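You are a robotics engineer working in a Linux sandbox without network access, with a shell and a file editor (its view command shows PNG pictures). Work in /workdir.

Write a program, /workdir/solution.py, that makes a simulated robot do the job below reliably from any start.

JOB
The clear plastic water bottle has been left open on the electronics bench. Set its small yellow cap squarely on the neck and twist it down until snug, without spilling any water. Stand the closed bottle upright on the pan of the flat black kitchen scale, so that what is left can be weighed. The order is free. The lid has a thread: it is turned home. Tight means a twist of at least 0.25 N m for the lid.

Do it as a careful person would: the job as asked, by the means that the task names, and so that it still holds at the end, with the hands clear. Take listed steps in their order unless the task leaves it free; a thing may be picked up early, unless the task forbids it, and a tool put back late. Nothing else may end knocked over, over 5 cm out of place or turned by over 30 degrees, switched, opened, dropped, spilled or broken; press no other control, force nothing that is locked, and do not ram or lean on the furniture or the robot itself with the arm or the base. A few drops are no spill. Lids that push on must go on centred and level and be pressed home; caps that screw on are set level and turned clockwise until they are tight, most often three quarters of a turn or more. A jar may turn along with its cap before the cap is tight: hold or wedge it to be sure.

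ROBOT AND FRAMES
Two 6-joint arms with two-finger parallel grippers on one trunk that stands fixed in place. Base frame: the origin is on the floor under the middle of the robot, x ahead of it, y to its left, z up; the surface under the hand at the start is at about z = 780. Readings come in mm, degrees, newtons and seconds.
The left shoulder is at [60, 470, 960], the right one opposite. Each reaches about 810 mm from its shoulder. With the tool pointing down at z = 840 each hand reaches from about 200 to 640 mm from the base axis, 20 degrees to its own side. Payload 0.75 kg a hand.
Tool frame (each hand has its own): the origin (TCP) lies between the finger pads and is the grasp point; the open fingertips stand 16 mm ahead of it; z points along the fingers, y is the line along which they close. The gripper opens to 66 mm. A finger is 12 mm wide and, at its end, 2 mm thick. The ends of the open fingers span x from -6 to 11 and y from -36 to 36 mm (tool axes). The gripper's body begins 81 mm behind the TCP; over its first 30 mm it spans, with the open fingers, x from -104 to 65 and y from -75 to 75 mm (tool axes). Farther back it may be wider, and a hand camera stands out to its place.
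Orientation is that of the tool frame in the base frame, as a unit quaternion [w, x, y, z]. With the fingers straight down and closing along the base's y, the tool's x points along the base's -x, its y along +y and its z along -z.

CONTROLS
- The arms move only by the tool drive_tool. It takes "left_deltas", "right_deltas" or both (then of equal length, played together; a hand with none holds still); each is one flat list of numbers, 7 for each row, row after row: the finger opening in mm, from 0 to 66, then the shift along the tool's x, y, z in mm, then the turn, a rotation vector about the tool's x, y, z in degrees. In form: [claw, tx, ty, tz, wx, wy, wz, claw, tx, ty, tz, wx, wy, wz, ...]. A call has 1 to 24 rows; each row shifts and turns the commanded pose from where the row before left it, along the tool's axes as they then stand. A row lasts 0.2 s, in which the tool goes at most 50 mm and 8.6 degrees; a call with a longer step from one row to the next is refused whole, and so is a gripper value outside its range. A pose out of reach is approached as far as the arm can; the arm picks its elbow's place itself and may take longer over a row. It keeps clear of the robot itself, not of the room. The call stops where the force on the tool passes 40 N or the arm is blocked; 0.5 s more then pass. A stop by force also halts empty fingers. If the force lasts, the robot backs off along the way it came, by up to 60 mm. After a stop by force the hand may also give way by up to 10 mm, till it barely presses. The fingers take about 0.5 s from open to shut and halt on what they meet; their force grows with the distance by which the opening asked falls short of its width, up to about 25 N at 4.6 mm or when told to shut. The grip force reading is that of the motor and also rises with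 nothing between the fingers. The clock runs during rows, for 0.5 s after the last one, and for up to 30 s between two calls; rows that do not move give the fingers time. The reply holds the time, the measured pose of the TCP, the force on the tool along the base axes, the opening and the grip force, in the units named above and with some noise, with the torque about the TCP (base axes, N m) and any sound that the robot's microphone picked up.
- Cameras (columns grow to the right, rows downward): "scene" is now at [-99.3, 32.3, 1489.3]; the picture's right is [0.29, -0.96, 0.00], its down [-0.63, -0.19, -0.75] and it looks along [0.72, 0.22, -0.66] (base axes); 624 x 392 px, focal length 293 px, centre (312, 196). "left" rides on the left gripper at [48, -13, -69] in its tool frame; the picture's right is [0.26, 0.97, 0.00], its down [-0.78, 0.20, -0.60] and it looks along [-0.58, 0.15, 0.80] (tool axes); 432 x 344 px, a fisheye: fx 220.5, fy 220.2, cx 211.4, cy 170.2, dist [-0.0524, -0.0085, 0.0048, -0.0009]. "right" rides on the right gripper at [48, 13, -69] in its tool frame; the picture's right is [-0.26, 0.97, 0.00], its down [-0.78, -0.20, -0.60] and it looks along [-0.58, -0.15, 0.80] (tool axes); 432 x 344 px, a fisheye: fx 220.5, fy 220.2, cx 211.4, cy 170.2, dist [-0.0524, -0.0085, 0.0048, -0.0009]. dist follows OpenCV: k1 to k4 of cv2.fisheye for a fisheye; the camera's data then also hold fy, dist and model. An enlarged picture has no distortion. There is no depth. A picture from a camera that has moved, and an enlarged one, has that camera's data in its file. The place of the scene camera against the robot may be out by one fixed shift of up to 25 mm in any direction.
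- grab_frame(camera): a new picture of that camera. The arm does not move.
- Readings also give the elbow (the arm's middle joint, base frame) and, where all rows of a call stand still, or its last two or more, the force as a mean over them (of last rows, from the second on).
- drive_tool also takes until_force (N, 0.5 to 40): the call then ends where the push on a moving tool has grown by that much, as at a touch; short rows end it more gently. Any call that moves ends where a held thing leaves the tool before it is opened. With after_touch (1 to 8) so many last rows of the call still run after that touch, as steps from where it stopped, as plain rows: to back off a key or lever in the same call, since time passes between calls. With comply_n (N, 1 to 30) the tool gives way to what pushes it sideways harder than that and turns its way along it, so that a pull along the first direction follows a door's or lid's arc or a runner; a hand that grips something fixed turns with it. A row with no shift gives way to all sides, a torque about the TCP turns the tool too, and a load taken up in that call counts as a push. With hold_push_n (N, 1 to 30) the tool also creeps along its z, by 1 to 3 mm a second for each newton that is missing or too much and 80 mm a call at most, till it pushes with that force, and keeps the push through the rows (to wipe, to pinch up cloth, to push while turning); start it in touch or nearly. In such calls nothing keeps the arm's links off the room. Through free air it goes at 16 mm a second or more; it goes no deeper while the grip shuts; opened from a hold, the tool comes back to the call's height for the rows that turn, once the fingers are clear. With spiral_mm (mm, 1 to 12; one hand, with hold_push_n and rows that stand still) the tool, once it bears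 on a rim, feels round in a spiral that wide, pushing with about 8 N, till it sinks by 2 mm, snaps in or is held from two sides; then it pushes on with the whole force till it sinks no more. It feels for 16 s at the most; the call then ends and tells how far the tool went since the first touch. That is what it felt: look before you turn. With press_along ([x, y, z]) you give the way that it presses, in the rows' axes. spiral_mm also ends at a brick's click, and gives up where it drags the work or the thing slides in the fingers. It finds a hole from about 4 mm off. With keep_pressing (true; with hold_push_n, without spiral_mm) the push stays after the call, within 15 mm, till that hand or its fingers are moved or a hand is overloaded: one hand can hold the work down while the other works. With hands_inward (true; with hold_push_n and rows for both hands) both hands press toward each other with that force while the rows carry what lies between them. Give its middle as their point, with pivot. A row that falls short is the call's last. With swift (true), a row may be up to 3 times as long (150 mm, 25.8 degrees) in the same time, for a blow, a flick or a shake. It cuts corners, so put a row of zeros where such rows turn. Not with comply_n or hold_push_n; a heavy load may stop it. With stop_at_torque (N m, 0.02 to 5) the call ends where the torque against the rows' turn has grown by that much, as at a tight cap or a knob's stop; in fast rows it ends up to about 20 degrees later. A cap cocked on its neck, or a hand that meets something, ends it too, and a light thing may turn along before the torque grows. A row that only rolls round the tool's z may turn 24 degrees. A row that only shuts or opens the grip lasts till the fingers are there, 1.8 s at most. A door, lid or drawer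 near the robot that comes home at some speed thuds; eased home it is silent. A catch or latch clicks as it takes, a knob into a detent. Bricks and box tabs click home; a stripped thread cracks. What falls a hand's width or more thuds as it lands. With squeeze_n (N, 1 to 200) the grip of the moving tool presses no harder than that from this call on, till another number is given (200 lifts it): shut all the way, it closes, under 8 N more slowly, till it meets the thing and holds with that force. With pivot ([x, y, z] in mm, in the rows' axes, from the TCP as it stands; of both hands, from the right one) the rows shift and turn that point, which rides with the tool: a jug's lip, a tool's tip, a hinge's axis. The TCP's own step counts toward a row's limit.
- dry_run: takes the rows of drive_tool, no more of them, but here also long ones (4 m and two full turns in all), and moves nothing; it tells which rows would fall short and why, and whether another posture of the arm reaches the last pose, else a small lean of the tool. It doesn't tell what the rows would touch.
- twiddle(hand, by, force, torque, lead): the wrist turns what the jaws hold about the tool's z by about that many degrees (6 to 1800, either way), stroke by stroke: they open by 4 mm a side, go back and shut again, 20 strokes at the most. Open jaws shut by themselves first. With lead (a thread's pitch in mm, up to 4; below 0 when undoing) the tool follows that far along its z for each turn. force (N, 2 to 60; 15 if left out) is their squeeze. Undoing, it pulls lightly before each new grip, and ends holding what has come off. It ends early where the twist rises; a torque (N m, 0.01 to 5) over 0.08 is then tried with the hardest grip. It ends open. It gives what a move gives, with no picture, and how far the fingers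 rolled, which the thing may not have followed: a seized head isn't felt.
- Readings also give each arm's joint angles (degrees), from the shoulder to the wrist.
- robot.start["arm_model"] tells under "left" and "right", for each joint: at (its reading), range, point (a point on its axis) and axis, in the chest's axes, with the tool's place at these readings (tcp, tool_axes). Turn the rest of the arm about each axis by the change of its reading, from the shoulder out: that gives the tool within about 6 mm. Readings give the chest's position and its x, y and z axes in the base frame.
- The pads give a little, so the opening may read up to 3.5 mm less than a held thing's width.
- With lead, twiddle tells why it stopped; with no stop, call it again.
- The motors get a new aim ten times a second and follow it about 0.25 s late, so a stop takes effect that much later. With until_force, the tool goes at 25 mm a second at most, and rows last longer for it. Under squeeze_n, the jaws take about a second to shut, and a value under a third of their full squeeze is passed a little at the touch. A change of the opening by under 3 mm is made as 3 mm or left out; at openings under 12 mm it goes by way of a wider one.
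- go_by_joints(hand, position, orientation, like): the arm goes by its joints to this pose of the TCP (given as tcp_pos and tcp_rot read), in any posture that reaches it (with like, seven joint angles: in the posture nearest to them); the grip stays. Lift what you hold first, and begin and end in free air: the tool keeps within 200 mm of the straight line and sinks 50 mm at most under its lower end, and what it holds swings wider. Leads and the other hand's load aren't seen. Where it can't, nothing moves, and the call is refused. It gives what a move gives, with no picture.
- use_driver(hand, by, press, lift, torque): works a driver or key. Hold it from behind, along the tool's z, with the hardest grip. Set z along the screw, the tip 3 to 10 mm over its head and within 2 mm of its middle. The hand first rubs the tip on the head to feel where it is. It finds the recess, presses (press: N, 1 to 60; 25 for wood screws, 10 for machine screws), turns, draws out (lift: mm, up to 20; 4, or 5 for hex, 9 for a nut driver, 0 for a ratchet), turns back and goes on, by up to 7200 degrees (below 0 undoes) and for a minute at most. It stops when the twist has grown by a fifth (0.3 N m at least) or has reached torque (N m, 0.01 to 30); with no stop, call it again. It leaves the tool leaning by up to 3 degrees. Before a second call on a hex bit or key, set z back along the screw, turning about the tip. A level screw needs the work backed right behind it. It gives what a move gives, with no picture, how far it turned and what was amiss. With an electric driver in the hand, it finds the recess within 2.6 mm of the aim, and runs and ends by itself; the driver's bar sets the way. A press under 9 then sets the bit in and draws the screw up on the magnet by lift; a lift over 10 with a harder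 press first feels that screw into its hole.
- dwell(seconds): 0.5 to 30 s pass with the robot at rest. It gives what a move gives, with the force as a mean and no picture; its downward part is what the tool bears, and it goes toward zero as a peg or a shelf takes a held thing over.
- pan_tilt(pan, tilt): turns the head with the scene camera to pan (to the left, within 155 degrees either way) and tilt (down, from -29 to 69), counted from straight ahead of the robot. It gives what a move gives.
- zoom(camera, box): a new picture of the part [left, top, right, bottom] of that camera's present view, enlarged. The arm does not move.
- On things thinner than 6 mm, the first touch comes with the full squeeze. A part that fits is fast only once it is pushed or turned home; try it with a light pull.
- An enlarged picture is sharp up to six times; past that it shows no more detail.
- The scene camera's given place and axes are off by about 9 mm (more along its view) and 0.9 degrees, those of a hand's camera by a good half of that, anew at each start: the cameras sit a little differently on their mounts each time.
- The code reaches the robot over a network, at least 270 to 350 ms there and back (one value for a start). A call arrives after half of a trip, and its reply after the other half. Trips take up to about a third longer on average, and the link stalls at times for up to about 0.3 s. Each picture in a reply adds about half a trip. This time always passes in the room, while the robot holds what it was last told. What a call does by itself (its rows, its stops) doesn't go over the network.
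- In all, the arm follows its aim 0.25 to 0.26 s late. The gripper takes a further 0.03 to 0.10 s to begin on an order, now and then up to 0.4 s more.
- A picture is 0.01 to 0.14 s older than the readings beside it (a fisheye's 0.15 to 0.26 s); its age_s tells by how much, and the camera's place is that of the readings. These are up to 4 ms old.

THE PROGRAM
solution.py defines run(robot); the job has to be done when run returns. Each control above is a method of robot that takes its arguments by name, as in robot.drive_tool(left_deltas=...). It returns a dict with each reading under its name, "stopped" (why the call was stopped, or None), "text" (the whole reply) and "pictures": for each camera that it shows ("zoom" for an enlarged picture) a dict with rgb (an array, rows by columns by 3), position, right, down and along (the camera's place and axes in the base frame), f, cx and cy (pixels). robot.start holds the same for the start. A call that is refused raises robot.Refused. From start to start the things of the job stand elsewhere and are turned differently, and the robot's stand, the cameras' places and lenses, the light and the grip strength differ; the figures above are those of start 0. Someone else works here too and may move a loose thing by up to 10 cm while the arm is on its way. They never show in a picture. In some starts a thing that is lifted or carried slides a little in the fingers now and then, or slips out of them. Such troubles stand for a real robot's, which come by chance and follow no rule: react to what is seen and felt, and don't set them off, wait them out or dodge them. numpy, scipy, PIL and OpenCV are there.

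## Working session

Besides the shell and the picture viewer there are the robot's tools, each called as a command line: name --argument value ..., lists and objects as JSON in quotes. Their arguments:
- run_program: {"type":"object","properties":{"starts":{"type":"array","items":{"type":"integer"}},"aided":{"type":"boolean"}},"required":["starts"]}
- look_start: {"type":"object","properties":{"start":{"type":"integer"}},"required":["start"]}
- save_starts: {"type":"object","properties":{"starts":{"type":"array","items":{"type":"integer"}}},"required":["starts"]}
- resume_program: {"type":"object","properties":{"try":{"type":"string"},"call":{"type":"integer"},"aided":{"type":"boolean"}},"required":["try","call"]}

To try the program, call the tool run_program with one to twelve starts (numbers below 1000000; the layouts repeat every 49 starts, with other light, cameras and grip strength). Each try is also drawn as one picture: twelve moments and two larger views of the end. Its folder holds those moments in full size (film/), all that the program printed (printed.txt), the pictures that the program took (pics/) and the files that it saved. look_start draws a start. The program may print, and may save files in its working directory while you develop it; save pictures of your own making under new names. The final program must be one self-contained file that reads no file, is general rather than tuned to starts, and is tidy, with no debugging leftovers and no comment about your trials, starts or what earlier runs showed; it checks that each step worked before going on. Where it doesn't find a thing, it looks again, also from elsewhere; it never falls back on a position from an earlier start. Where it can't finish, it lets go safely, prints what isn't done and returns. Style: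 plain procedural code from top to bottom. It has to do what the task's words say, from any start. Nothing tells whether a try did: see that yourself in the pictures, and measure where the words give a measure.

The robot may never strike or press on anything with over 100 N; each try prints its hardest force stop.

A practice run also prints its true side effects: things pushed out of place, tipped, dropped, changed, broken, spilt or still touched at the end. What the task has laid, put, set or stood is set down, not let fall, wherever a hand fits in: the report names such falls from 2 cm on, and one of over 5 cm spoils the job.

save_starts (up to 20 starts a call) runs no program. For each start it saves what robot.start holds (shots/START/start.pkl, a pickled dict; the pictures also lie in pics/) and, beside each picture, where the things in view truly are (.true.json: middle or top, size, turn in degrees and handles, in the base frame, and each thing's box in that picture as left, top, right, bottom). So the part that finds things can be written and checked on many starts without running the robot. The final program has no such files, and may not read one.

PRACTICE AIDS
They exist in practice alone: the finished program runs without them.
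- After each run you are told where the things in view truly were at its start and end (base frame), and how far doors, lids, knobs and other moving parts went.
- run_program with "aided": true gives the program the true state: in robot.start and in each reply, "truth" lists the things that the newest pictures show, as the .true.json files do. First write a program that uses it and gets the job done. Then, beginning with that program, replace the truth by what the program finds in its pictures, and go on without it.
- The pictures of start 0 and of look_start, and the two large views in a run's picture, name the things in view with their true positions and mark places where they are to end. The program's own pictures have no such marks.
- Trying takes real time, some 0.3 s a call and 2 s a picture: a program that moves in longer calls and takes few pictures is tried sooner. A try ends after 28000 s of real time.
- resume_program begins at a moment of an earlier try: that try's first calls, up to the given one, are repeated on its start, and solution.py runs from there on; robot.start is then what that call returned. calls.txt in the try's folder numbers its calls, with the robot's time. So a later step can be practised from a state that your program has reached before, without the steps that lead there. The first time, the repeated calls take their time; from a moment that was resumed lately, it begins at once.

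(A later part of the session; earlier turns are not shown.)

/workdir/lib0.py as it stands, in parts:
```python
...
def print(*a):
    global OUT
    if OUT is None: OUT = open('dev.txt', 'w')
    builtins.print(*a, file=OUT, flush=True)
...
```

```bash
cd /workdir; R=$(ls -d runs/* | tail -1); cut -c1-260 $R/dev.txt | sed 's/err=\[[^]]*\] rerr=\[[^]]*\]//; s/ right / /; s/stop=None//' ; tail -1 $R/calls.txt
```

```text
off (2, 0) tilt (0, 0) before [  3.   1. 113.] 1 1 [344. -69. 887.]
      after [  3.   1. 113.] 0 1 [ 350.1  -63.4 1010.3] [12.4, 18.9, 14.4] 30.6 None
      after [  3.   1. 113.] 1 1 [ 349.7  -64.2 1010.5] [12.1, 17.0, 14.3] 30.6 None
off (3.5, 0) tilt (0, 0) before [  5.   1. 113.] 1 1 [344. -69. 887.]
      after [  5.   1. 113.] 1 1 [ 351.7  -64.2 1010.7] [12.6, 17.3, 14.6] 30.6 None
      after [  5.   1. 113.] 1 1 [ 351.4  -64.2 1010.7] [13.1, 16.0, 12.5] 30.6 None
off (0, -2.5) tilt (0, 0) before [  1.  -1. 114.] 1 1 [344. -69. 887.]
      after [  1.  -1. 113.] 1 1 [ 347.8  -66.1 1010.7] [12.8, 16.3, 13.5] 30.6 None
      after [  1.  -1. 113.] 1 1 [ 347.6  -66.5 1010.7] [10.5, 15.3, 14.1] 30.6 None
off (0, -4) tilt (0, 0) before [  1.  -3. 113.] 1 1 [344. -69. 887.]
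      after [  1.  -3. 113.] 1 1 [ 348.2  -67.8 1010.3] [12.8, 17.5, 14.2] 30.6 None
      after [  1.  -3. 113.] 1 1 [ 348.2  -67.7 1010.3] [11.6, 16.3, 16.0] 30.6 None
off (0, 0) tilt (6, 0) before [  0.   1. 115.] 7 1 [344. -69. 887.]
      after [  0.   1. 114.] 7 1 [ 346.   -63.5 1011. ] [10.2, 18.8, 13.8] 30.6 None
      after [  0.   1. 114.] 7 1 [ 346.   -63.6 1011. ] [10.5, 18.2, 14.5] 30.6 None
off (0, 0) tilt (0, 6) before [  2.   1. 114.] 6 1 [344. -69. 887.]
      after [  1.   1. 114.] 6 1 [ 349.1  -63.3 1010.7] [15.6, 21.3, 15.7] 30.6 None
      after [  1.   0. 114.] 5 1 [ 348.8  -63.5 1010.6] [15.4, 22.0, 16.9] 30.6 None
off (0, 0) tilt (-10, 0) before [  2.   1. 116.] 9 1 [344. -69. 887.]
      after [  1.   1. 108.] 9 1 [ 349.5  -63.8 1006.6] [14.6, 16.7, 13.5] 30.6 None
      after [  1.   1. 108.] 9 1 [ 349.4  -63.8 1006.6] [12.9, 14.7, 15.8] 30.4 None
off (0, 0) tilt (0, -10) before [  0.   1. 118.] 10 0 [343. -68. 887.]
      after [  2.   3. 116.] 11 0 [ 346.4  -62.3 1014. ] [9.7, 13.7, 13.9] 30.4 None
      after [  2.   4. 116.] 11 0 [ 346.7  -61.8 1014. ] [9.4, 12.6, 15.3] 30.4 None
228 274.2 s grab_frame
```

```bash
cd /workdir && ls && cat lib0.py && cat vis0.py
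```

```text
an1.py
an2.py
an3.py
an4.py
an5.py
an6.py
e1.py
e2.py
e3.py
e4.py
e5.py
e6.py
e7.py
e8.py
e9.py
kin.py
lib0.py
mont.py
pics
runs
shots
solution.py
start0
view
vis0.py
import numpy as np, pickle, cv2
from scipy.spatial.transform import Rotation as Rot
np.set_printoptions(precision=1, suppress=True, linewidth=200)
import builtins
OUT = None
def print(*a):
    global OUT
    if OUT is None: OUT = open('dev.txt', 'w')
    builtins.print(*a, file=OUT, flush=True)
def pose(r, h):
    q = r[h+'_tcp_rot']
    return np.array(r[h+'_tcp_pos'], float), Rot.from_quat([q[1], q[2], q[3], q[0]]).as_matrix()
def ori(yaw, pitch):
    y, p = np.radians([yaw, pitch])
    z = np.array([np.cos(y)*np.cos(p), np.sin(y)*np.cos(p), -np.sin(p)]); yy = np.array([-np.sin(y), np.cos(y), 0])
    return np.c_[np.cross(yy, z), yy, z]
SH = {'left': np.array([60., 470.]), 'right': np.array([60., -470.])}
def heading(h, p):
    d = np.array(p[:2]) - SH[h]
    return np.degrees(np.arctan2(d[1], d[0]))
def rv(R): return np.degrees(Rot.from_matrix(R).as_rotvec())
class Dev:
    def __init__(s, robot):
        s.robot = robot; s.r = robot.start; s.log = []; s.aim = {}; s.off = {}
        if 'left_tcp_pos' not in s.r: s.r = robot.dwell(seconds=0.5)
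        s.cmd = {h: pose(s.r, h) for h in SH}; s.w = {h: 66 for h in SH}
    def show(s, h, tag=''):
        p, R = pose(s.r, h); pc, Rc = s.cmd[h]
        print(f"{tag} t={s.r['clock']} {h} p={p} err={p-pc} rerr={rv(R@Rc.T)} F={s.r[h+'_force']} T={s.r[h+'_wrist_torque']} w={s.r[h+'_width']} g={s.r[h+'_gripper_force']} stop={s.r['stopped']}")
        extra = [l for l in s.r['text'].split('\n') if not l.startswith(('left_', 'right_', 'chest', 'head', 'clock', 'left joints', 'right joints'))]
        if extra: print('   ', extra)
    def truth(s, r=None):
        for t in (r or s.r).get('truth', []):
            if t['name'] in ('water bottle', 'lid'): print('    truth', t['name'], t['centre'], 'yaw', t.get('yaw'), 'tilt', t.get('tilt'), t.get('foot_top_z'), {k: v for k, v in t.items() if k not in ('box', 'name', 'centre', 'yaw', 'tilt', 'size', 'foot_top_z')})
    def rows(s, h, p, R, step=30, turn=6, w=None, n=None, fromcmd=True):
        p0, R0 = s.cmd[h] if fromcmd else pose(s.r, h)
        if w is not None: s.w[h] = w
        v = rv(R0.T @ R)
        n = n or max(1, int(np.ceil(max(np.linalg.norm(p-p0)/step, np.linalg.norm(v)/turn))))
        out = []; Rk = R0; dR = Rot.from_rotvec(np.radians(v/n)).as_matrix()
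        for k in range(n):
            out.append([s.w[h], *(Rk.T @ (p-p0)/n), *(v/n)]); Rk = Rk @ dR
        s.cmd[h] = (np.array(p, float), R)
        return out
    def move(s, h, p, R=None, step=30, turn=6, w=None, hold=0, tag='', fromcmd=True, **kw):
        R = s.cmd[h][1] if R is None else R
        rows = s.rows(h, np.array(p, float), R, step, turn, w, fromcmd=fromcmd) + [[s.w[h], 0, 0, 0, 0, 0, 0]]*hold
        for i in range(0, len(rows), 24):
            s.r = s.robot.drive_tool(**{h+'_deltas': [float(x) for row in rows[i:i+24] for x in row]}, **kw)
            if s.r['stopped']: break
        s.show(h, tag); return s.r
    def raw(s, h, rows, tag='', **kw):
        s.r = s.robot.drive_tool(**{h+'_deltas': [float(x) for row in rows for x in row]}, **kw)
        s.w[h] = rows[-1][0]
        s.show(h, tag); return s.r
    def dwell(s, t=0.5):
        s.r = s.robot.dwell(seconds=t); return s.r
    def pic(s, cam, box=None, tag=''):
        r = s.robot.grab_frame(camera=cam) if box is None else s.robot.zoom(camera=cam, box=[int(b) for b in box])
        p = r['pictures'][cam if box is None else 'zoom']
        if cam in s.off: p = dict(p, position=p['position']-pose(s.r, cam)[1]@s.off[cam])
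        s.log.append(dict(cam=cam, box=box, tag=tag, pic=p, r={k: v for k, v in s.r.items() if k != 'pictures'}, truth=r.get('truth')))
        return p, r
    def save(s): pickle.dump(s.log, open('log.pkl', 'wb'))
def project(p, X):
    d = np.array(X, float) - p['position']; c = np.stack([d @ p['right'], d @ p['down'], d @ p['along']], -1)
    if p.get('model') == 'fisheye':
        r = np.hypot(c[..., 0], c[..., 1]); th = np.arctan2(r, c[..., 2]); k = p['dist']
        td = th*(1+k[0]*th**2+k[1]*th**4+k[2]*th**6+k[3]*th**8)
        return np.stack([p['cx']+p['f']*td*c[..., 0]/r, p['cy']+p['fy']*td*c[..., 1]/r], -1)
    return np.stack([p['cx']+p['f']*c[..., 0]/c[..., 2], p['cy']+p['f']*c[..., 1]/c[..., 2]], -1)
def quat(R):
    x, y, z, w = Rot.from_matrix(R).as_quat(); return [float(w), float(x), float(y), float(z)]
def joints(d, h, p, R, like, tag='j'):
    d.r = d.robot.go_by_joints(hand=h, position=[float(x) for x in p], orientation=quat(R), like=[float(x) for x in like])
    d.cmd[h] = (np.array(p, float), R); d.show(h, tag); print('    q', d.r[h+'_joint angles'])
def things(robot):
    return {t['name']: t for t in robot.start['truth']}
from scipy.optimize import least_squares
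def rays(p, uv):
    uv = np.asarray(uv, float)
    x = (uv[..., 0]-p['cx'])/p['f']; y = (uv[..., 1]-p['cy'])/p.get('fy', p['f'])
    if p.get('model') == 'fisheye':
        td = np.maximum(np.hypot(x, y), 1e-9); k = p['dist']; th = td
        for _ in range(8): th = td/(1+k[0]*th**2+k[1]*th**4+k[2]*th**6+k[3]*th**8)
        c = np.stack([x/td*np.sin(th), y/td*np.sin(th), np.cos(th)], -1)
    else:
        c = np.stack([x, y, np.ones_like(x)], -1)
    d = c @ np.array([p['right'], p['down'], p['along']])
    return d/np.linalg.norm(d, axis=-1, keepdims=True)
def yellow(rgb):
    f = cv2.GaussianBlur(rgb.astype(np.float32), (0, 0), 0.7)
    return (np.minimum(f[..., 0], f[..., 1])-f[..., 2])/(f.max(2)+10)
def blobs(p, thr=0.33, amin=8):
    y = yellow(p['rgb']); f = p['rgb'].astype(float)
    m = (y > thr) & (f[..., 1] < 0.9*f[..., 0])
    n, lab, st, cen = cv2.connectedComponentsWithStats(m.astype(np.uint8))
    return [(lab == i, cen[i], st[i, 4]) for i in range(1, n) if st[i, 4] >= amin]
def band(p, m, r=15.8):
    v, u = np.nonzero(m); d = rays(p, np.c_[u, v])
    a0 = np.arctan2(d[:, 1].mean(), d[:, 0].mean())
    az = (np.arctan2(d[:, 1], d[:, 0])-a0+np.pi) % (2*np.pi)-np.pi
    half = (az.max()-az.min())/2; mid = (az.max()+az.min())/2
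    D = r/np.sin(half); da = az-mid
    s = D*np.cos(da)-np.sqrt(np.maximum(r*r-(D*np.sin(da))**2, 0))
    z = np.median(s*d[:, 2]/np.hypot(d[:, 0], d[:, 1]))
    return p['position']+[D*np.cos(a0+mid), D*np.sin(a0+mid), z]
def fisheye_of(d, h):
    P, R = pose(d.r, h); p0 = d.cam0[h]
    p = dict(p0); p['position'] = P+R@p0['position']
    for k in ('right', 'down', 'along'): p[k] = R@p0[k]
    return p
def init_cams(d):
    d.cam0 = {}
    for h in SH:
        p, r = (d.robot.start['pictures'][h], None) if h in d.robot.start['pictures'] and 'arm_model' in d.robot.start else d.pic(h)
        P, R = pose(d.r, h); p = {k: v for k, v in p.items() if k != 'rgb'}
        p['position'] = R.T@(p['position']-P)
        for k in ('right', 'down', 'along'): p[k] = R.T@p[k]
        d.cam0[h] = p
def closeup(d, h, X, rad, tag=''):
    c = fisheye_of(d, h); u, v = project(c, X); s = max(36, 220*rad/np.linalg.norm(X-c['position']))
    return d.pic(h, [max(0, u-s), max(0, v-s), min(432, u+s), min(344, v+s)], tag)[0]
def ring_left(d, X, rad):
    p = closeup(d, 'left', X, rad, 'ring'); best = None
    for m, c, a in blobs(p, amin=40):
        Y = band(p, m)
        if best is None or np.linalg.norm(Y-X) < np.linalg.norm(best-X): best = Y
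    return best
def goto(d, h, p, R=None, tol=1.0, tries=4, **kw):
    R = d.aim[h] if R is None else R; d.aim[h] = R
    for k in range(tries):
        d.cmd[h] = pose(d.r, h)
        d.move(h, p, R, hold=1, fromcmd=False, **kw)
        if np.linalg.norm(pose(d.r, h)[0]-p) < tol or d.r['stopped']: break
def intool(d, h, X):
    P, R = pose(d.r, h); return R.T@(X-P)
CAP = [(15.8, 0), (15.8, 11.5), (14.6, 13)]
def lathe(prof, c, axis=(0, 0, 1), n=72):
    a = np.array(axis, float); a /= np.linalg.norm(a)
    e = np.cross(a, [1, 0, 0] if abs(a[0]) < .9 else [0, 1, 0]); e /= np.linalg.norm(e); g = np.cross(a, e)
    t = np.linspace(0, 2*np.pi, n, endpoint=False)[:, None]
    return np.vstack([c+z*a+r*(np.cos(t)*e+np.sin(t)*g) for r, z in prof])
ANG = np.linspace(0, 2*np.pi, 90, endpoint=False); DIRS = np.c_[np.cos(ANG), np.sin(ANG)]
def outline(p, m):
    cs, _ = cv2.findContours(m.astype(np.uint8), cv2.RETR_EXTERNAL, cv2.CHAIN_APPROX_NONE)
    c = np.vstack(cs)[:, 0].astype(float)
    h = (c@DIRS.T).max(0); near = (c@DIRS.T-h).max(1) > -2.5
    v = cv2.erode(p['rgb'].max(2), np.ones((9, 9), np.uint8))[c[:, 1].astype(int), c[:, 0].astype(int)]
    H, W = m.shape
    return c[near & (v > 0.42*np.median(p['rgb'].max(2)[m])) & (c[:, 0] > 1) & (c[:, 1] > 1) & (c[:, 0] < W-2) & (c[:, 1] < H-2)]
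def fit(p, pts, prof, X, axis=(0, 0, 1), tilt=False):
    axis = np.array(axis, float)
    def res(x):
        a = axis+np.r_[x[3:5], 0] if tilt else axis
        h = (project(p, lathe(prof, x[:3], a))@DIRS.T).max(0)
        return (pts@DIRS.T-h).max(1)+0.5
    x = np.r_[X, 0, 0] if tilt else np.array(X, float)
    for sc in (8, 1.2):
        x = least_squares(res, x, loss='cauchy', f_scale=sc, x_scale=[1, 1, 1, .05, .05][:len(x)]).x
    r = res(x)
    return x, np.median(abs(r)), np.mean(abs(r) < 2.5)
def cap_in(p, X, tilt=False, axis=(0, 0, 1)):
    bl = blobs(p, 0.40, 40)
    if not bl: return None
    m, c, a = max(bl, key=lambda b: b[2])
    pts = outline(p, m)
    X0 = p['position']+rays(p, c)*np.linalg.norm(X-p['position'])-[0, 0, 6.5]
    return fit(p, pts, CAP, X0, axis, tilt)+(pts,)
def sample(img, uv):
    uv = np.asarray(uv, np.float32); sh = uv.shape[:-1]; uv = uv.reshape(-1, sh[-1], 2)
    return cv2.remap(img, uv[..., 0], uv[..., 1], cv2.INTER_LINEAR).reshape(sh)
def tips_offset(p, P, R, w):
    pts, tang = [], []
    for s in (-1, 1):
        y = s*w/2
        poly = np.array([[-7.4, y, 5], [-4.95, y, 16], [4.95, y, 16], [4.95, y+s*1.7, 16], [5.4, y+s*9.2, 7]])
        for a, b, n in zip(poly, poly[1:], (10, 12, 0, 10)):
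            for t in np.linspace(.1, .9, n):
                pts.append(a+t*(b-a)); tang.append(s*(b-a))
    pts = np.array(pts); tang = np.array(tang)
    t = project(p, P+(pts+.01*tang)@R.T)-project(p, P+pts@R.T); t /= np.linalg.norm(t, axis=1, keepdims=True)
    nrm = np.c_[t[:, 1], -t[:, 0]]
    best = np.zeros(3); axes = np.array([p['right'], p['down'], p['along']])@R
    for span, n, blur in ((9, 12, .55), (1.2, 5, .25), (.3, 4, .2)):
        k = np.linspace(-span, span, 2*n+1)
        off = best+np.stack(np.meshgrid(k, k, 1.8*k), -1).reshape(-1, 3)@axes
        uv = project(p, P+(pts+off[:, None])@R.T); px = blur*p['f']/100
        v = np.log(cv2.GaussianBlur(p['rgb'].astype(np.float32).mean(2), (0, 0), px*.8)+8)
        step = sample(v, uv+nrm*px*1.3)-sample(v, uv-nrm*px*1.3)
        sc = np.sqrt(np.clip(step, 0, None)).mean(1); i = sc.argmax(); best = off[i]
    return best, np.mean(step[i] > .15), uv[i]
def calibrate(d, h):
    p = d.pic(h, [120, 80, 320, 200] if h == 'left' else [108, 80, 308, 200], 'tips')[0]
    off, q, _ = tips_offset(p, *pose(d.r, h), d.r[h+'_width']); print('calib', h, off, q)
    d.off[h] = off
def true_now(d, cam='right'):
    T = {t['name']: t for t in d.pic(cam)[1]['truth']}
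    d.log.pop(); return T
def tr(d):
    T = true_now(d); b = T.get('water bottle', {}); l = T.get('lid', {})
    print('      B', b.get('centre'), b.get('yaw'), b.get('tilt'), b.get('foot_top_z'), ' L', l.get('centre'), l.get('yaw'), l.get('tilt'), l.get('foot_top_z'), {k: v for k, v in l.items() if k not in ('box', 'name', 'centre', 'yaw', 'tilt', 'size', 'foot_top_z')} or '', 'roll', d.r['right_joint angles'][6])
```

```bash
cd /workdir && for f in e5.py e6.py e7.py e8.py e9.py; do echo "## $f"; cat $f; done; cat kin.py; cat mont.py; ls runs
```

```text
## e5.py
def run(robot):
  d = Dev(robot); init_cams(d); d.off['left'] = np.array([1.2, 3.25, 2.45]); d.off['right'] = np.array([6.05, .8, -6.9]); d.w['left'] = 0; d.w['right'] = 0
  try:
    W = np.array([344, -68, 993.]); Rr = ori(heading('right', W), 90)
    d.r = robot.pan_tilt(pan=-8, tilt=47)
    goto(d, 'right', W + [3, 7, 75], Rr, tries=1, step=15)
    for up in (45, 25, 12, 5):
        T = true_now(d); c = np.array(T['lid']['centre']); print(T['lid'], T['water bottle'])
        goto(d, 'right', pose(d.r, 'right')[0] + (W+[0, 0, up+6.5]-c), tries=1, step=5)
        d.dwell(.5); d.truth(d.pic('right')[1])
        d.pic('right', [150, 40, 270, 190], 'over')
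        d.pic('left', [150, 170, 280, 300], 'over')
    p, _ = d.pic('scene'); u, v = project(p, W)
    d.pic('scene', [u-52, v-33, u+52, v+33])
  finally:
    d.save()
## e6.py
def tr(d):
    T = true_now(d); b = T['water bottle']; l = T.get('lid', {})
    print('      B', b['centre'], b['yaw'], b['tilt'], b['foot_top_z'], ' L', l.get('centre'), l.get('yaw'), l.get('tilt'), l.get('foot_top_z'), {k: v for k, v in l.items() if k not in ('box', 'name', 'centre', 'yaw', 'tilt', 'size', 'foot_top_z')}, 'roll', d.r['right_joint angles'][6])
def run(robot):
  d = Dev(robot); init_cams(d); d.off['left'] = np.array([1.2, 3.25, 2.45]); d.off['right'] = np.array([6.05, .8, -6.9]); d.w['left'] = 0; d.w['right'] = 0
  try:
    d.raw('right', [[0, 0, 0, 0, 0, 0, 0]]*4, 'sq', squeeze_n=200); tr(d)
    for k in range(4):
        d.raw('right', [[0, 0, 0, 1.5, 0, 0, 0]]*3, 'down'); tr(d)
    d.pic('right', [150, 40, 270, 190], 'over')
    d.raw('right', [[0, 0, 0, 0, 0, 0, 0]]*8, 'push', hold_push_n=6); tr(d)
    d.pic('right', [150, 40, 270, 190], 'over'); d.pic('left', [150, 170, 280, 300], 'over')
    for k in range(5):
        d.raw('right', [[0, 0, 0, 0, 0, 0, 8]]*4, 'turn', hold_push_n=6); tr(d)
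    d.pic('right', [150, 40, 270, 190], 'over'); d.pic('left', [150, 170, 280, 300], 'over')
  finally:
    d.save()
## e7.py
def run(robot):
  d = Dev(robot); d.w['left'] = 0; d.w['right'] = 0
  try:
    d.raw('right', [[0, 0, 0, -10, 0, 0, 0]]*6, 'up', squeeze_n=200)
    d.raw('right', [[0, 0, 0, 0, 0, 0, -16]]*10, 'roll')
    for sgn in (1, -1):
      for k in range(8):
        d.r = robot.drive_tool(right_deltas=[0, 0, 0, 0, 0, 0, sgn*10]*4+[0]*14)
        l = true_now(d)['lid']; P, R = pose(d.r, 'right')
        print(d.r['right_joint angles'], P, np.array(l['centre'])-P, l['yaw'], l['tilt'], d.r['right_wrist_torque'])
  finally:
    d.save()
## e8.py
def run(robot):
  d = Dev(robot); d.w['left'] = 0; d.w['right'] = 0
  pv = [-6, 0, 10]
  try:
    for s in range(2):
        d.raw('right', [[46, 0, 0, 0, 0, 0, 0]]*4, 'open'); tr(d)
        if s == 0: d.raw('right', [[46, 0, 0, -3, 0, 0, 0]]*4, 'up'); tr(d)
        d.raw('right', [[46, 0, 0, 0, 0, 0, -8]]*20, 'back', pivot=[6, 0, 10]); tr(d)
        d.raw('right', [[0, 0, 0, 0, 0, 0, 0]]*5, 'shut'); tr(d)
        for k in range(8):
            d.raw('right', [[0, 0, 0, .1, 0, 0, 5]]*4, 'turn', pivot=[6, 0, 10], stop_at_torque=0.5); tr(d)
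            if d.r['stopped']: break
        if d.r['stopped']: break
    d.pic('right', [150, 40, 270, 190], 'over'); d.pic('left', [150, 170, 280, 300], 'over')
  finally:
    d.save()
## e9.py
def quiet(d, h, rows, **kw):
    d.r = d.robot.drive_tool(**{h+'_deltas': [float(x) for row in rows for x in row]}, **kw); return d.r
def tmove(d, h, delta, R=None, step=6, **kw):
    P, R0 = pose(d.r, h); rows = d.rows(h, P+delta, R0 if R is None else R, step, 6, fromcmd=False)+[[d.w[h]]+[0]*6]
    return quiet(d, h, rows, **kw)
def state(d):
    T = true_now(d); b = T['water bottle']; l = T['lid']
    return np.array(b['centre']), np.array(l['centre']), b, l
def run(robot):
  d = Dev(robot); d.w['left'] = 0; d.w['right'] = 0
  try:
    R0 = ori(54.7, 90)
    quiet(d, 'right', [[0]*7]*3, squeeze_n=200)
    for off, tilt in (((2, 0), (0, 0)), ((3.5, 0), (0, 0)), ((0, -2.5), (0, 0)), ((0, -4), (0, 0)), ((0, 0), (6, 0)), ((0, 0), (0, 6)), ((0, 0), (-10, 0)), ((0, 0), (0, -10))):
        R = R0@Rot.from_rotvec(np.radians([*tilt, 0])).as_matrix()
        tmove(d, 'right', np.array([0, 0, 1060-pose(d.r, 'right')[0][2]]))
        for z in (1030, 1015, 1008, 1003):
            B, L, b, l = state(d)
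            tmove(d, 'right', np.r_[B[:2]+[.7, .7]+off-L[:2], z-L[2]], R)
        B, L, b, l = state(d); print('off', off, 'tilt', tilt, 'before', L-B, l['tilt'], b['tilt'], B)
        for k in range(2):
            quiet(d, 'right', [[0]*7]*10, hold_push_n=6)
            B, L, b, l = state(d); print('      after', L-B, l['tilt'], b['tilt'], pose(d.r, 'right')[0], d.r['right_force'], d.r['right_width'], d.r['stopped'])
  finally:
    d.save()
import numpy as np, pickle
from scipy.spatial.transform import Rotation as Rot
from scipy.optimize import least_squares
S0=pickle.load(open('/workdir/shots/0/start.pkl','rb'))
def fk(h,q,S=S0,joints=False):
    m=S['arm_model'][h]
    R=np.eye(3);t=np.zeros(3);P=[];A=[]
    for i in range(7):
        a=np.array(m['axis'][i]);p=np.array(m['point'][i])
        P.append(R@p+t+[0,0,960]);A.append(R@a)
        if not a.any(): continue
        Ri=Rot.from_rotvec(a/np.linalg.norm(a)*np.radians(q[i]-m['at'][i])).as_matrix()
        t=t+R@(p-Ri@p);R=R@Ri
    out=R@np.array(m['tcp'])+t+[0,0,960],R@np.array(m['tool_axes']).T
    return out+(np.array(P),np.array(A)) if joints else out
def ik(h,p,R,q0=None):
    m=S0['arm_model'][h];idx=[0,1,3,4,5,6]
    q0=np.array(m['at'] if q0 is None else q0,float);rg=np.array(m['range'])[idx]
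    def f(x):
        q=np.zeros(7);q[idx]=x
        pp,RR=fk(h,q)
        return np.r_[pp-p,200*Rot.from_matrix(RR@R.T).as_rotvec()]
    s=least_squares(f,np.clip(q0[idx],rg[:,0]+.1,rg[:,1]-.1),bounds=(rg[:,0],rg[:,1]))
    q=np.zeros(7);q[idx]=s.x
    return q.round(1),round(np.linalg.norm(s.fun),1)
def ori(yaw,pitch):
    # pitch 90: fingers down; 0: level, heading yaw
    y,p=np.radians([yaw,pitch])
    z=np.array([np.cos(y)*np.cos(p),np.sin(y)*np.cos(p),-np.sin(p)]);yy=np.array([-np.sin(y),np.cos(y),0])
    return np.c_[np.cross(yy,z),yy,z]
if __name__=='__main__':
    print(ori(0,90))
    for P in [(450,-50),(450,-150),(520,-20),(360,-60),(340,-80),(380,-100),(400,-100),(330,-20)]:
        yaw=np.degrees(np.arctan2(P[1]+470,P[0]-60))
        print('R down',P,round(yaw),[ik('right',np.r_[P,z],ori(yaw,90)) for z in (797,997,1050)])
    for P in [(494,186),(497,53),(379,-99),(480,-24),(453,-68),(360,-60),(380,-100),(361,63),(550,-100)]:
        yaw=np.degrees(np.arctan2(P[1]-470,P[0]-60))
        print('L side',P,round(yaw),[ik('left',np.r_[P,950]-b*ori(yaw,0)[:,2],ori(yaw,0),[-yaw,0,0,90,0,0,0]) for b in (0,110)])
    for P in [(360,-60),(675,-90),(675,-190),(720,-40)]:
        yaw=np.degrees(np.arctan2(P[1]+470,P[0]-60))
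        print('R side',P,round(yaw),[ik('right',np.r_[P,985],ori(yaw,b),[yaw,0,0,90,0,0,0]) for b in (0,20,40)])
import sys,cv2,numpy as np,os
# usage: mont.py out cols scale files...
out,cols,sc=sys.argv[1],int(sys.argv[2]),float(sys.argv[3])
fs=sys.argv[4:]
ims=[cv2.imread(f) for f in fs]
ims=[cv2.resize(i,None,fx=sc,fy=sc,interpolation=cv2.INTER_CUBIC if sc>1 else cv2.INTER_AREA) for i in ims]
H=max(i.shape[0] for i in ims);W=max(i.shape[1] for i in ims)
rows=(len(ims)+cols-1)//cols
M=np.zeros((rows*H,cols*W,3),np.uint8)
for k,(i,f) in enumerate(zip(ims,fs)):
    r,c=divmod(k,cols)
    M[r*H:r*H+i.shape[0],c*W:c*W+i.shape[1]]=i
    parts=f.split('/')
    lab=(parts[1] if len(parts)>2 else '')+' '+os.path.basename(f)[:-4]
    cv2.putText(M,lab,(c*W+3,r*H+14),0,0.45,(0,0,255),1,cv2.LINE_AA)
cv2.imwrite(out,M)
003_start0
004_start0
005_start0
005_start17
005_start3
005_start7
006_start0
007_start0
008_start0
009_start0
010_start0
011_start0
012_start0
```

View /workdir/start0/pics/000_scene.png

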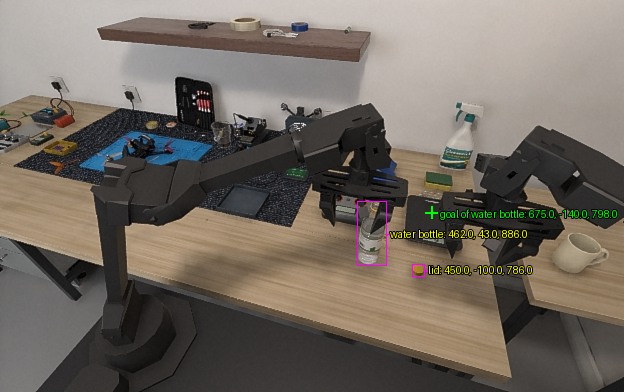

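```bash
cd /workdir && cat e3.py e4.py; ls runs/008_start0 runs/008_start0/pics runs/009_start0/pics; cat shots/0/pics/*scene*.true.json | head -c 3000; python3 -c "
import pickle;S=pickle.load(open('shots/0/start.pkl','rb'));print(S['arm_model'])"
```

```text
def run(robot):
  d = Dev(robot); T = things(robot); init_cams(d)
  try:
    B = np.r_[T['water bottle']['centre'][:2], 977.]; L = np.r_[T['lid']['centre'][:2], 793.]
    a = heading('left', B); Rl = ori(a, 0); f = Rl[:, 2]
    d.move('right', [300, -330, 1100], ori(30, 90))
    joints(d, 'left', B - 140*f + [0, 0, 60], Rl, [-a, 10, 0, 130, 0, -50, 0])
    d.dwell(0.5)
    d.pic('left', [120, 80, 320, 200], 'tips'); d.pic('left', [112, 78, 184, 150], 'tipA'); d.pic('left', [250, 118, 322, 190], 'tipB')
    goto(d, 'left', B - 120*f + [0, 0, 10], Rl, tries=1)
    X = ring_left(d, B, 60); print('ring', X, X-B)
    goto(d, 'left', X - 90*f + [0, 0, 30], tries=2); d.dwell(.5)
    X = ring_left(d, X, 25); print('ring', X, X-B)
    d.pic('left', [120, 0, 330, 150], 'profile')
    for back in (70, 30, 0):
        goto(d, 'left', X - back*f + [0, 0, -20], tol=2); d.dwell(.5)
        X = ring_left(d, X, 25); print('ring', X, X-B, intool(d, 'left', X))
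        d.pic('left')
    d.r = robot.pan_tilt(pan=0, tilt=45)
    p, _ = d.pic('scene'); u, v = project(p, B - [0, 0, 20])
    d.pic('scene', [u-52, v-33, u+52, v+33])
    d.raw('left', [[0, 0, 0, 0, 0, 0, 0]]*8, 'grip', squeeze_n=12); d.truth()
    X = ring_left(d, X, 25); print('ring', X, X-B, intool(d, 'left', X))
    d.pic('scene', [u-52, v-33, u+52, v+33])
    d.raw('left', [[0, 0, 0, 0, 0, 0, 0]]*5, 'grip', squeeze_n=200); d.truth()
    X = ring_left(d, X, 25); print('ring', X, X-B, intool(d, 'left', X))
    for k in range(5):
        d.raw('left', [[0, -4, 0, 0, 0, 0, 0]]*3, 'lift'); d.truth(d.pic('left')[1])
    X = ring_left(d, X+[0, 0, 20], 35); print('ring', X, X-B, intool(d, 'left', X))
    d.pic('scene', [u-104, v-50, u+104, v+80])
  finally:
    d.save()
def run(robot):
  d = Dev(robot); init_cams(d); d.off['left'] = np.array([1.2, 3.25, 2.45]); d.w['left'] = 0
  try:
    L = np.array([450, -100, 780.]); Rr = ori(heading('right', L), 90)
    goto(d, 'right', L + [0, -40, 300], Rr, tries=1)
    goto(d, 'right', L + [0, 0, 120], Rr, tries=1)
    calibrate(d, 'right')
    for up in (60, 38, 18.5):
        p = closeup(d, 'right', L+[0, 0, 6], 30, 'cap'); L, med, inl, _ = cap_in(p, L); print('cap', L, med, inl, intool(d, 'right', L))
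        goto(d, 'right', L + [0, 0, up], w=48, tries=3, step=10)
    p = closeup(d, 'right', L+[0, 0, 6], 25, 'cap'); L, med, inl, _ = cap_in(p, L); print('cap', L, med, inl, intool(d, 'right', L))
    d.raw('right', [[0, 0, 0, 0, 0, 0, 0]]*8, 'grip', squeeze_n=15); d.truth()
    p = closeup(d, 'right', L+[0, 0, 6], 25, 'cap'); L, med, inl, _ = cap_in(p, L); print('cap', L, med, inl, intool(d, 'right', L))
    c = intool(d, 'right', L)
    goto(d, 'right', L + [0, 0, 100], tries=1); d.truth(d.pic('right')[1])
    goto(d, 'right', [350, -250, 1060], tries=1); d.truth(d.pic('right')[1])
    W = np.array([345, -75.])
    P, R = pose(d.r, 'left')
    dyaw = heading('left', W)-heading('left', P)
    goto(d, 'left', np.r_[W+[20, 10], P[2]], Rot.from_euler('z', dyaw, degrees=True).as_matrix()@R, tries=1, step=8); d.truth(d.pic('left')[1])
    for k in range(7):
        d.raw('left', [[0, 3, 0, 0, 0, 0, 0]]*3, 'down'); d.truth(d.pic('left')[1])
  finally:
    d.save()
runs/008_start0:
calls.txt
dev.txt
film
film.png
log.pkl
pics
printed.txt
solution.py

runs/008_start0/pics:
105_left.json
105_left.png
106_right.json
106_right.png
110_right.json
110_right.png
113_right.json
113_right.png
114_zoom.json
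114_zoom.png
115_zoom.json
115_zoom.png
116_right.json
116_right.png
120_right.json
120_right.png
121_zoom.json
121_zoom.png
122_zoom.json
122_zoom.png
123_right.json
123_right.png
127_right.json
127_right.png
128_zoom.json
128_zoom.png
129_zoom.json
129_zoom.png
130_right.json
130_right.png
133_right.json
133_right.png
135_zoom.json
135_zoom.png
136_zoom.json
136_zoom.png
137_scene.json
137_scene.png
138_zoom.json
138_zoom.png

runs/009_start0/pics:
140_zoom.json
140_zoom.png
141_left.json
141_left.png
142_right.json
142_right.png
144_right.json
144_right.png
147_right.json
147_right.png
149_right.json
149_right.png
151_right.json
151_right.png
153_right.json
153_right.png
154_zoom.json
154_zoom.png
157_right.json
157_right.png
158_zoom.json
158_zoom.png
159_zoom.json
159_zoom.png
161_right.json
161_right.png
163_right.json
163_right.png
165_right.json
165_right.png
168_right.json
168_right.png
170_right.json
170_right.png
171_zoom.json
171_zoom.png
172_zoom.json
172_zoom.png
{"time_s": 0.0, "things": [{"name": "water bottle", "centre": [462.0, 43.0, 886.0], "size": [64.0, 64.0, 213.0], "yaw": 107.0, "tilt": 0, "foot_top_z": [780.0, 993.0], "box": [357, 201, 386, 265]}, {"name": "kitchen scale pan", "top": [675.0, -140.0, 798.0], "size": [146.0, 140.0], "yaw": -90.0}, {"name": "lid", "centre": [450.0, -100.0, 786.0], "size": [32.0, 32.0, 13.0], "yaw": -90.0, "tilt": 0, "foot_top_z": [780.0, 793.0], "box": [412, 264, 424, 276]}]}{'left': {'at': [60.53, 18.86, 0.0, 56.82, 0.01, 104.93, 60.38], 'range': [[-175.0, 175.0], [-104.0, 70.0], [0.0, 0.0], [2.0, 178.0], [-175.0, 175.0], [-105.0, 126.0], [-175.0, 175.0]], 'point': [[60.0, 470.0, -48.0], [60.0, 470.0, 0.0], [60.0, 470.0, 0.0], [135.4, 336.5, 264.6], [230.8, 167.8, 314.1], [278.4, 83.5, 338.9], [277.9, 84.4, 234.1]],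 'axis': [[0.0, 0.0, -1.0], [0.8706, 0.492, 0.0], [0.0, 0.0, 0.0], [0.8706, 0.492, 0.0], [-0.4767, 0.8435, -0.2474], [0.8706, 0.492, -0.0001], [0.0053, -0.0092, 0.9999]], 'slides': [False, False, False, False, False, False, False], 'tcp': [277.5, 85.3, 139.1], 'tool_axes': [[-1.0, 0.0018, 0.0045], [0.0018, 1.0, 0.0091], [-0.0045, 0.0092, -0.9999]]}, 'right': {'at': [59.65, 8.87, 0.0, 71.21, 0.0, 100.56, 59.55], 'range': [[-175.0, 175.0], [-104.0, 70.0], [0.0, 0.0], [2.0, 178.0], [-175.0, 175.0], [-105.0, 126.0], [-175.0, 175.0]], 'point': [[60.0, -470.0, -48.1], [60.0, -470.0, 0.0], [60.0, -470.0, 0.0], [113.1, -379.3, 287.2], [212.7, -209.3, 321.7], [262.4, -124.3, 339.0], [261.8, -125.3, 234.2]], 'axis': [[0.0, 0.0, 1.0], [-0.8629, 0.5053, 0.0], [0.0, 0.0, 0.0], [-0.8629, 0.5053, 0.0], [0.4978, 0.85, 0.1724], [-0.8629, 0.5053, 0.0], [-0.0056, -0.0095, -0.9999]], 'slides': [False, False, False, False, False, False, False], 'tcp': [261.4, -126.2, 139.2], 'tool_axes': [[-1.0, -0.0008, 0.0048], [-0.0008, 1.0, -0.0095], [-0.0048, -0.0095, -0.9999]]}}
```

```bash
cd /workdir && python3 mont.py view/m.png 4 0.8 runs/008_start0/pics/{114,121,128,135,115,122,129,136}_zoom.png runs/009_start0/pics/{154,158,171,172}_zoom.png; cat runs/008_start0/dev.txt | cut -c1-250; cat runs/009_start0/dev.txt | cut -c1-250
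```

```text
 t=106.0 right p=[ 346.3  -62.2 1075.3] err=[-0.7 -1.2  7.3] rerr=[ 0.4 -1.1 -0.2] F=[-15.8, -24.5, -14.6] T=[0.34, -0.16, 0.07] w=30.9 g=13.1 stop=None
{'name': 'lid', 'centre': [343.0, -67.0, 1065.0], 'size': [32.0, 32.0, 13.0], 'yaw': -80.0, 'tilt': 1, 'foot_top_z': [1058.0, 1071.0]} {'name': 'water bottle', 'centre': [344.0, -69.0, 887.0], 'size': [64.0, 64.0, 213.0], 'yaw': 90.0, 'tilt': 1, 'foo
 t=108.6 right p=[ 347.5  -60.6 1050.2] err=[ 0.2  2.6 -4.6] rerr=[-0.4  0.3  0.2] F=[9.5, 14.3, 9.5] T=[-0.34, 0.14, -0.03] w=30.9 g=13.4 stop=None
    truth water bottle [344.0, -69.0, 887.0] yaw 90.0 tilt 1 [780.0, 994.0] {}
    truth lid [344.0, -65.0, 1039.0] yaw -79.0 tilt 1 [1033.0, 1046.0] {}
{'name': 'lid', 'centre': [344.0, -65.0, 1039.0], 'size': [32.0, 32.0, 13.0], 'yaw': -79.0, 'tilt': 1, 'foot_top_z': [1032.0, 1046.0]} {'name': 'water bottle', 'centre': [344.0, -69.0, 887.0], 'size': [64.0, 64.0, 213.0], 'yaw': 90.0, 'tilt': 1, 'foo
 t=113.5 right p=[ 348.2  -62.4 1025. ] err=[  0.7   1.4 -10.5] rerr=[-1.2  0.9  0.2] F=[16.7, 25.3, 9.0] T=[-0.3, 0.23, -0.04] w=30.9 g=13.3 stop=None
    truth water bottle [344.0, -69.0, 887.0] yaw 90.0 tilt 1 [780.0, 994.0] {}
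    truth lid [345.0, -67.0, 1015.0] yaw -79.0 tilt 2 [1007.0, 1022.0] {}
{'name': 'lid', 'centre': [345.0, -67.0, 1015.0], 'size': [32.0, 32.0, 13.0], 'yaw': -79.0, 'tilt': 2, 'foot_top_z': [1008.0, 1022.0]} {'name': 'water bottle', 'centre': [344.0, -69.0, 887.0], 'size': [64.0, 64.0, 213.0], 'yaw': 90.0, 'tilt': 1, 'foo
 t=118.3 right p=[ 348.1  -64.1 1021.1] err=[ 0.9 -0.5 -0.4] rerr=[-0.2  0.   0. ] F=[16.8, 22.9, 7.4] T=[-0.2, 0.32, 0.0] w=30.9 g=13.3 stop=None
    truth water bottle [344.0, -69.0, 887.0] yaw 90.0 tilt 1 [780.0, 994.0] {}
    truth lid [345.0, -69.0, 1011.0] yaw -79.0 tilt 1 [1004.0, 1018.0] {}
{'name': 'lid', 'centre': [345.0, -69.0, 1011.0], 'size': [32.0, 32.0, 13.0], 'yaw': -79.0, 'tilt': 1, 'foot_top_z': [1004.0, 1018.0]} {'name': 'water bottle', 'centre': [344.0, -69.0, 887.0], 'size': [64.0, 64.0, 213.0], 'yaw': 90.0, 'tilt': 1, 'foo
 t=123.0 right p=[ 347.9  -63.6 1015.6] err=[ 0.8 -0.3  1.1] rerr=[ 0.1 -0.1  0. ] F=[15.6, 21.7, 6.3] T=[-0.26, 0.25, 0.05] w=30.9 g=13.2 stop=None
    truth water bottle [344.0, -69.0, 887.0] yaw 90.0 tilt 1 [780.0, 994.0] {}
    truth lid [345.0, -68.0, 1005.0] yaw -79.0 tilt 1 [999.0, 1012.0] {}
sq t=129.4 right p=[ 347.8  -63.6 1014.7] err=[ 0.4 -0.1 -1.1] rerr=[-0.  -0.2 -0. ] F=[16.2, 22.2, 6.2] T=[-0.22, 0.27, 0.02] w=30.6 g=24.6 stop=None
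      B [344.0, -69.0, 887.0] 90.0 1 [780.0, 994.0]  L [345.0, -68.0, 1004.0] -79.0 1 [998.0, 1011.0] {} roll -0.1
down t=131.4 right p=[ 347.7  -63.4 1011.5] err=[ 0.3  0.1 -4.3] rerr=[ 0.1 -0.2  0. ] F=[16.4, 22.4, 6.3] T=[-0.27, 0.26, 0.05] w=30.6 g=24.3 stop=None
      B [344.0, -69.0, 887.0] 90.0 1 [780.0, 994.0]  L [345.0, -68.0, 1000.0] -79.0 1 [993.0, 1007.0] {} roll -0.1
down t=133.4 right p=[ 347.2  -63.3 1010.2] err=[-0.2  0.2 -5.6] rerr=[ 0.4 -0.5  0. ] F=[15.5, 20.4, 8.4] T=[-0.26, 0.28, 0.01] w=30.6 g=24.5 stop=None
      B [344.0, -69.0, 887.0] 90.0 1 [780.0, 994.0]  L [344.0, -68.0, 1000.0] -79.0 1 [993.0, 1007.0] {} roll -0.1
down t=135.3 right p=[ 347.6  -62.8 1009.9] err=[ 0.2  0.7 -5.9] rerr=[ 0.7 -0.7  0. ] F=[13.7, 18.0, 11.3] T=[-0.25, 0.3, 0.04] w=30.6 g=24.4 stop=None
      B [344.0, -69.0, 887.0] 90.0 1 [780.0, 994.0]  L [345.0, -67.0, 999.0] -79.0 1 [992.0, 1006.0] {} roll -0.1
down t=137.2 right p=[ 346.8  -63.1 1003.8] err=[ -0.6   0.4 -12. ] rerr=[ 0.6 -0.6  0. ] F=[14.1, 18.9, 9.8] T=[-0.35, 0.41, 0.04] w=30.6 g=24.4 stop=None
      B [345.0, -68.0, 887.0] 90.0 1 [780.0, 994.0]  L [344.0, -67.0, 993.0] -79.0 1 [986.0, 1000.0] {} roll -0.1
push t=140.7 right p=[ 346.8  -63.2 1003.8] err=[ -0.6   0.3 -12. ] rerr=[ 1.4 -1.1  0. ] F=[10.1, 15.2, 13.9] T=[-0.44, 0.53, 0.01] w=30.6 g=24.4 stop=None
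      B [345.0, -68.0, 887.0] 90.0 1 [780.0, 994.0]  L [344.0, -67.0, 993.0] -79.0 1 [986.0, 1000.0] {} roll -0.1
turn t=143.9 right p=[ 349.6  -65.5 1003.4] err=[  2.2  -2.  -12.4] rerr=[  1.8  -1.2 -31.6] F=[0.3, -2.4, 3.3] T=[-0.27, -0.32, 0.09] w=30.6 g=24.0 stop=None
      B [345.0, -68.0, 887.0] 91.0 1 [780.0, 994.0]  L [345.0, -67.0, 993.0] -111.0 0 [986.0, 999.0] {} roll 31.3
turn t=146.0 right p=[ 351.   -68.3 1002.9] err=[  3.6  -4.8 -12.9] rerr=[  2.1  -1.1 -63.7] F=[5.8, 3.8, 12.4] T=[-0.75, 0.15, 0.16] w=30.6 g=24.0 stop=None
      B [346.0, -68.0, 887.0] 91.0 1 [780.0, 994.0]  L [346.0, -67.0, 993.0] -143.0 0 [986.0, 999.0] {} roll 63.3
turn t=148.1 right p=[ 351.8  -70.2 1001.8] err=[  4.4  -6.7 -14. ] rerr=[  2.3  -0.6 -95.8] F=[3.1, -1.9, 14.5] T=[-0.56, 0.24, 0.09] w=30.8 g=25.0 stop=None
      B [347.0, -67.0, 887.0] 91.0 1 [780.0, 994.0]  L [348.0, -65.0, 992.0] -175.0 1 [986.0, 999.0] {} roll 95.1
turn t=150.2 right p=[ 351.1  -70.6 1001.1] err=[  3.7  -7.1 -14.7] rerr=[   2.7    0.3 -127.9] F=[5.7, 0.6, 16.7] T=[-0.59, 0.43, 0.08] w=30.9 g=25.1 stop=None
      B [348.0, -66.0, 887.0] 92.0 2 [779.0, 995.0]  L [350.0, -64.0, 992.0] 154.0 2 [985.0, 999.0] {} roll 127.3
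turn t=152.3 right p=[ 350.5  -69.  1000.8] err=[  3.1  -5.5 -15. ] rerr=[   2.9    1.9 -160.4] F=[8.5, 4.3, 18.8] T=[-0.45, 0.57, 0.07] w=30.9 g=24.4 stop=None
      B [350.0, -66.0, 887.0] 93.0 3 [779.0, 996.0]  L [353.0, -62.0, 992.0] 120.0 3 [985.0, 999.0] {} roll 159.7
```

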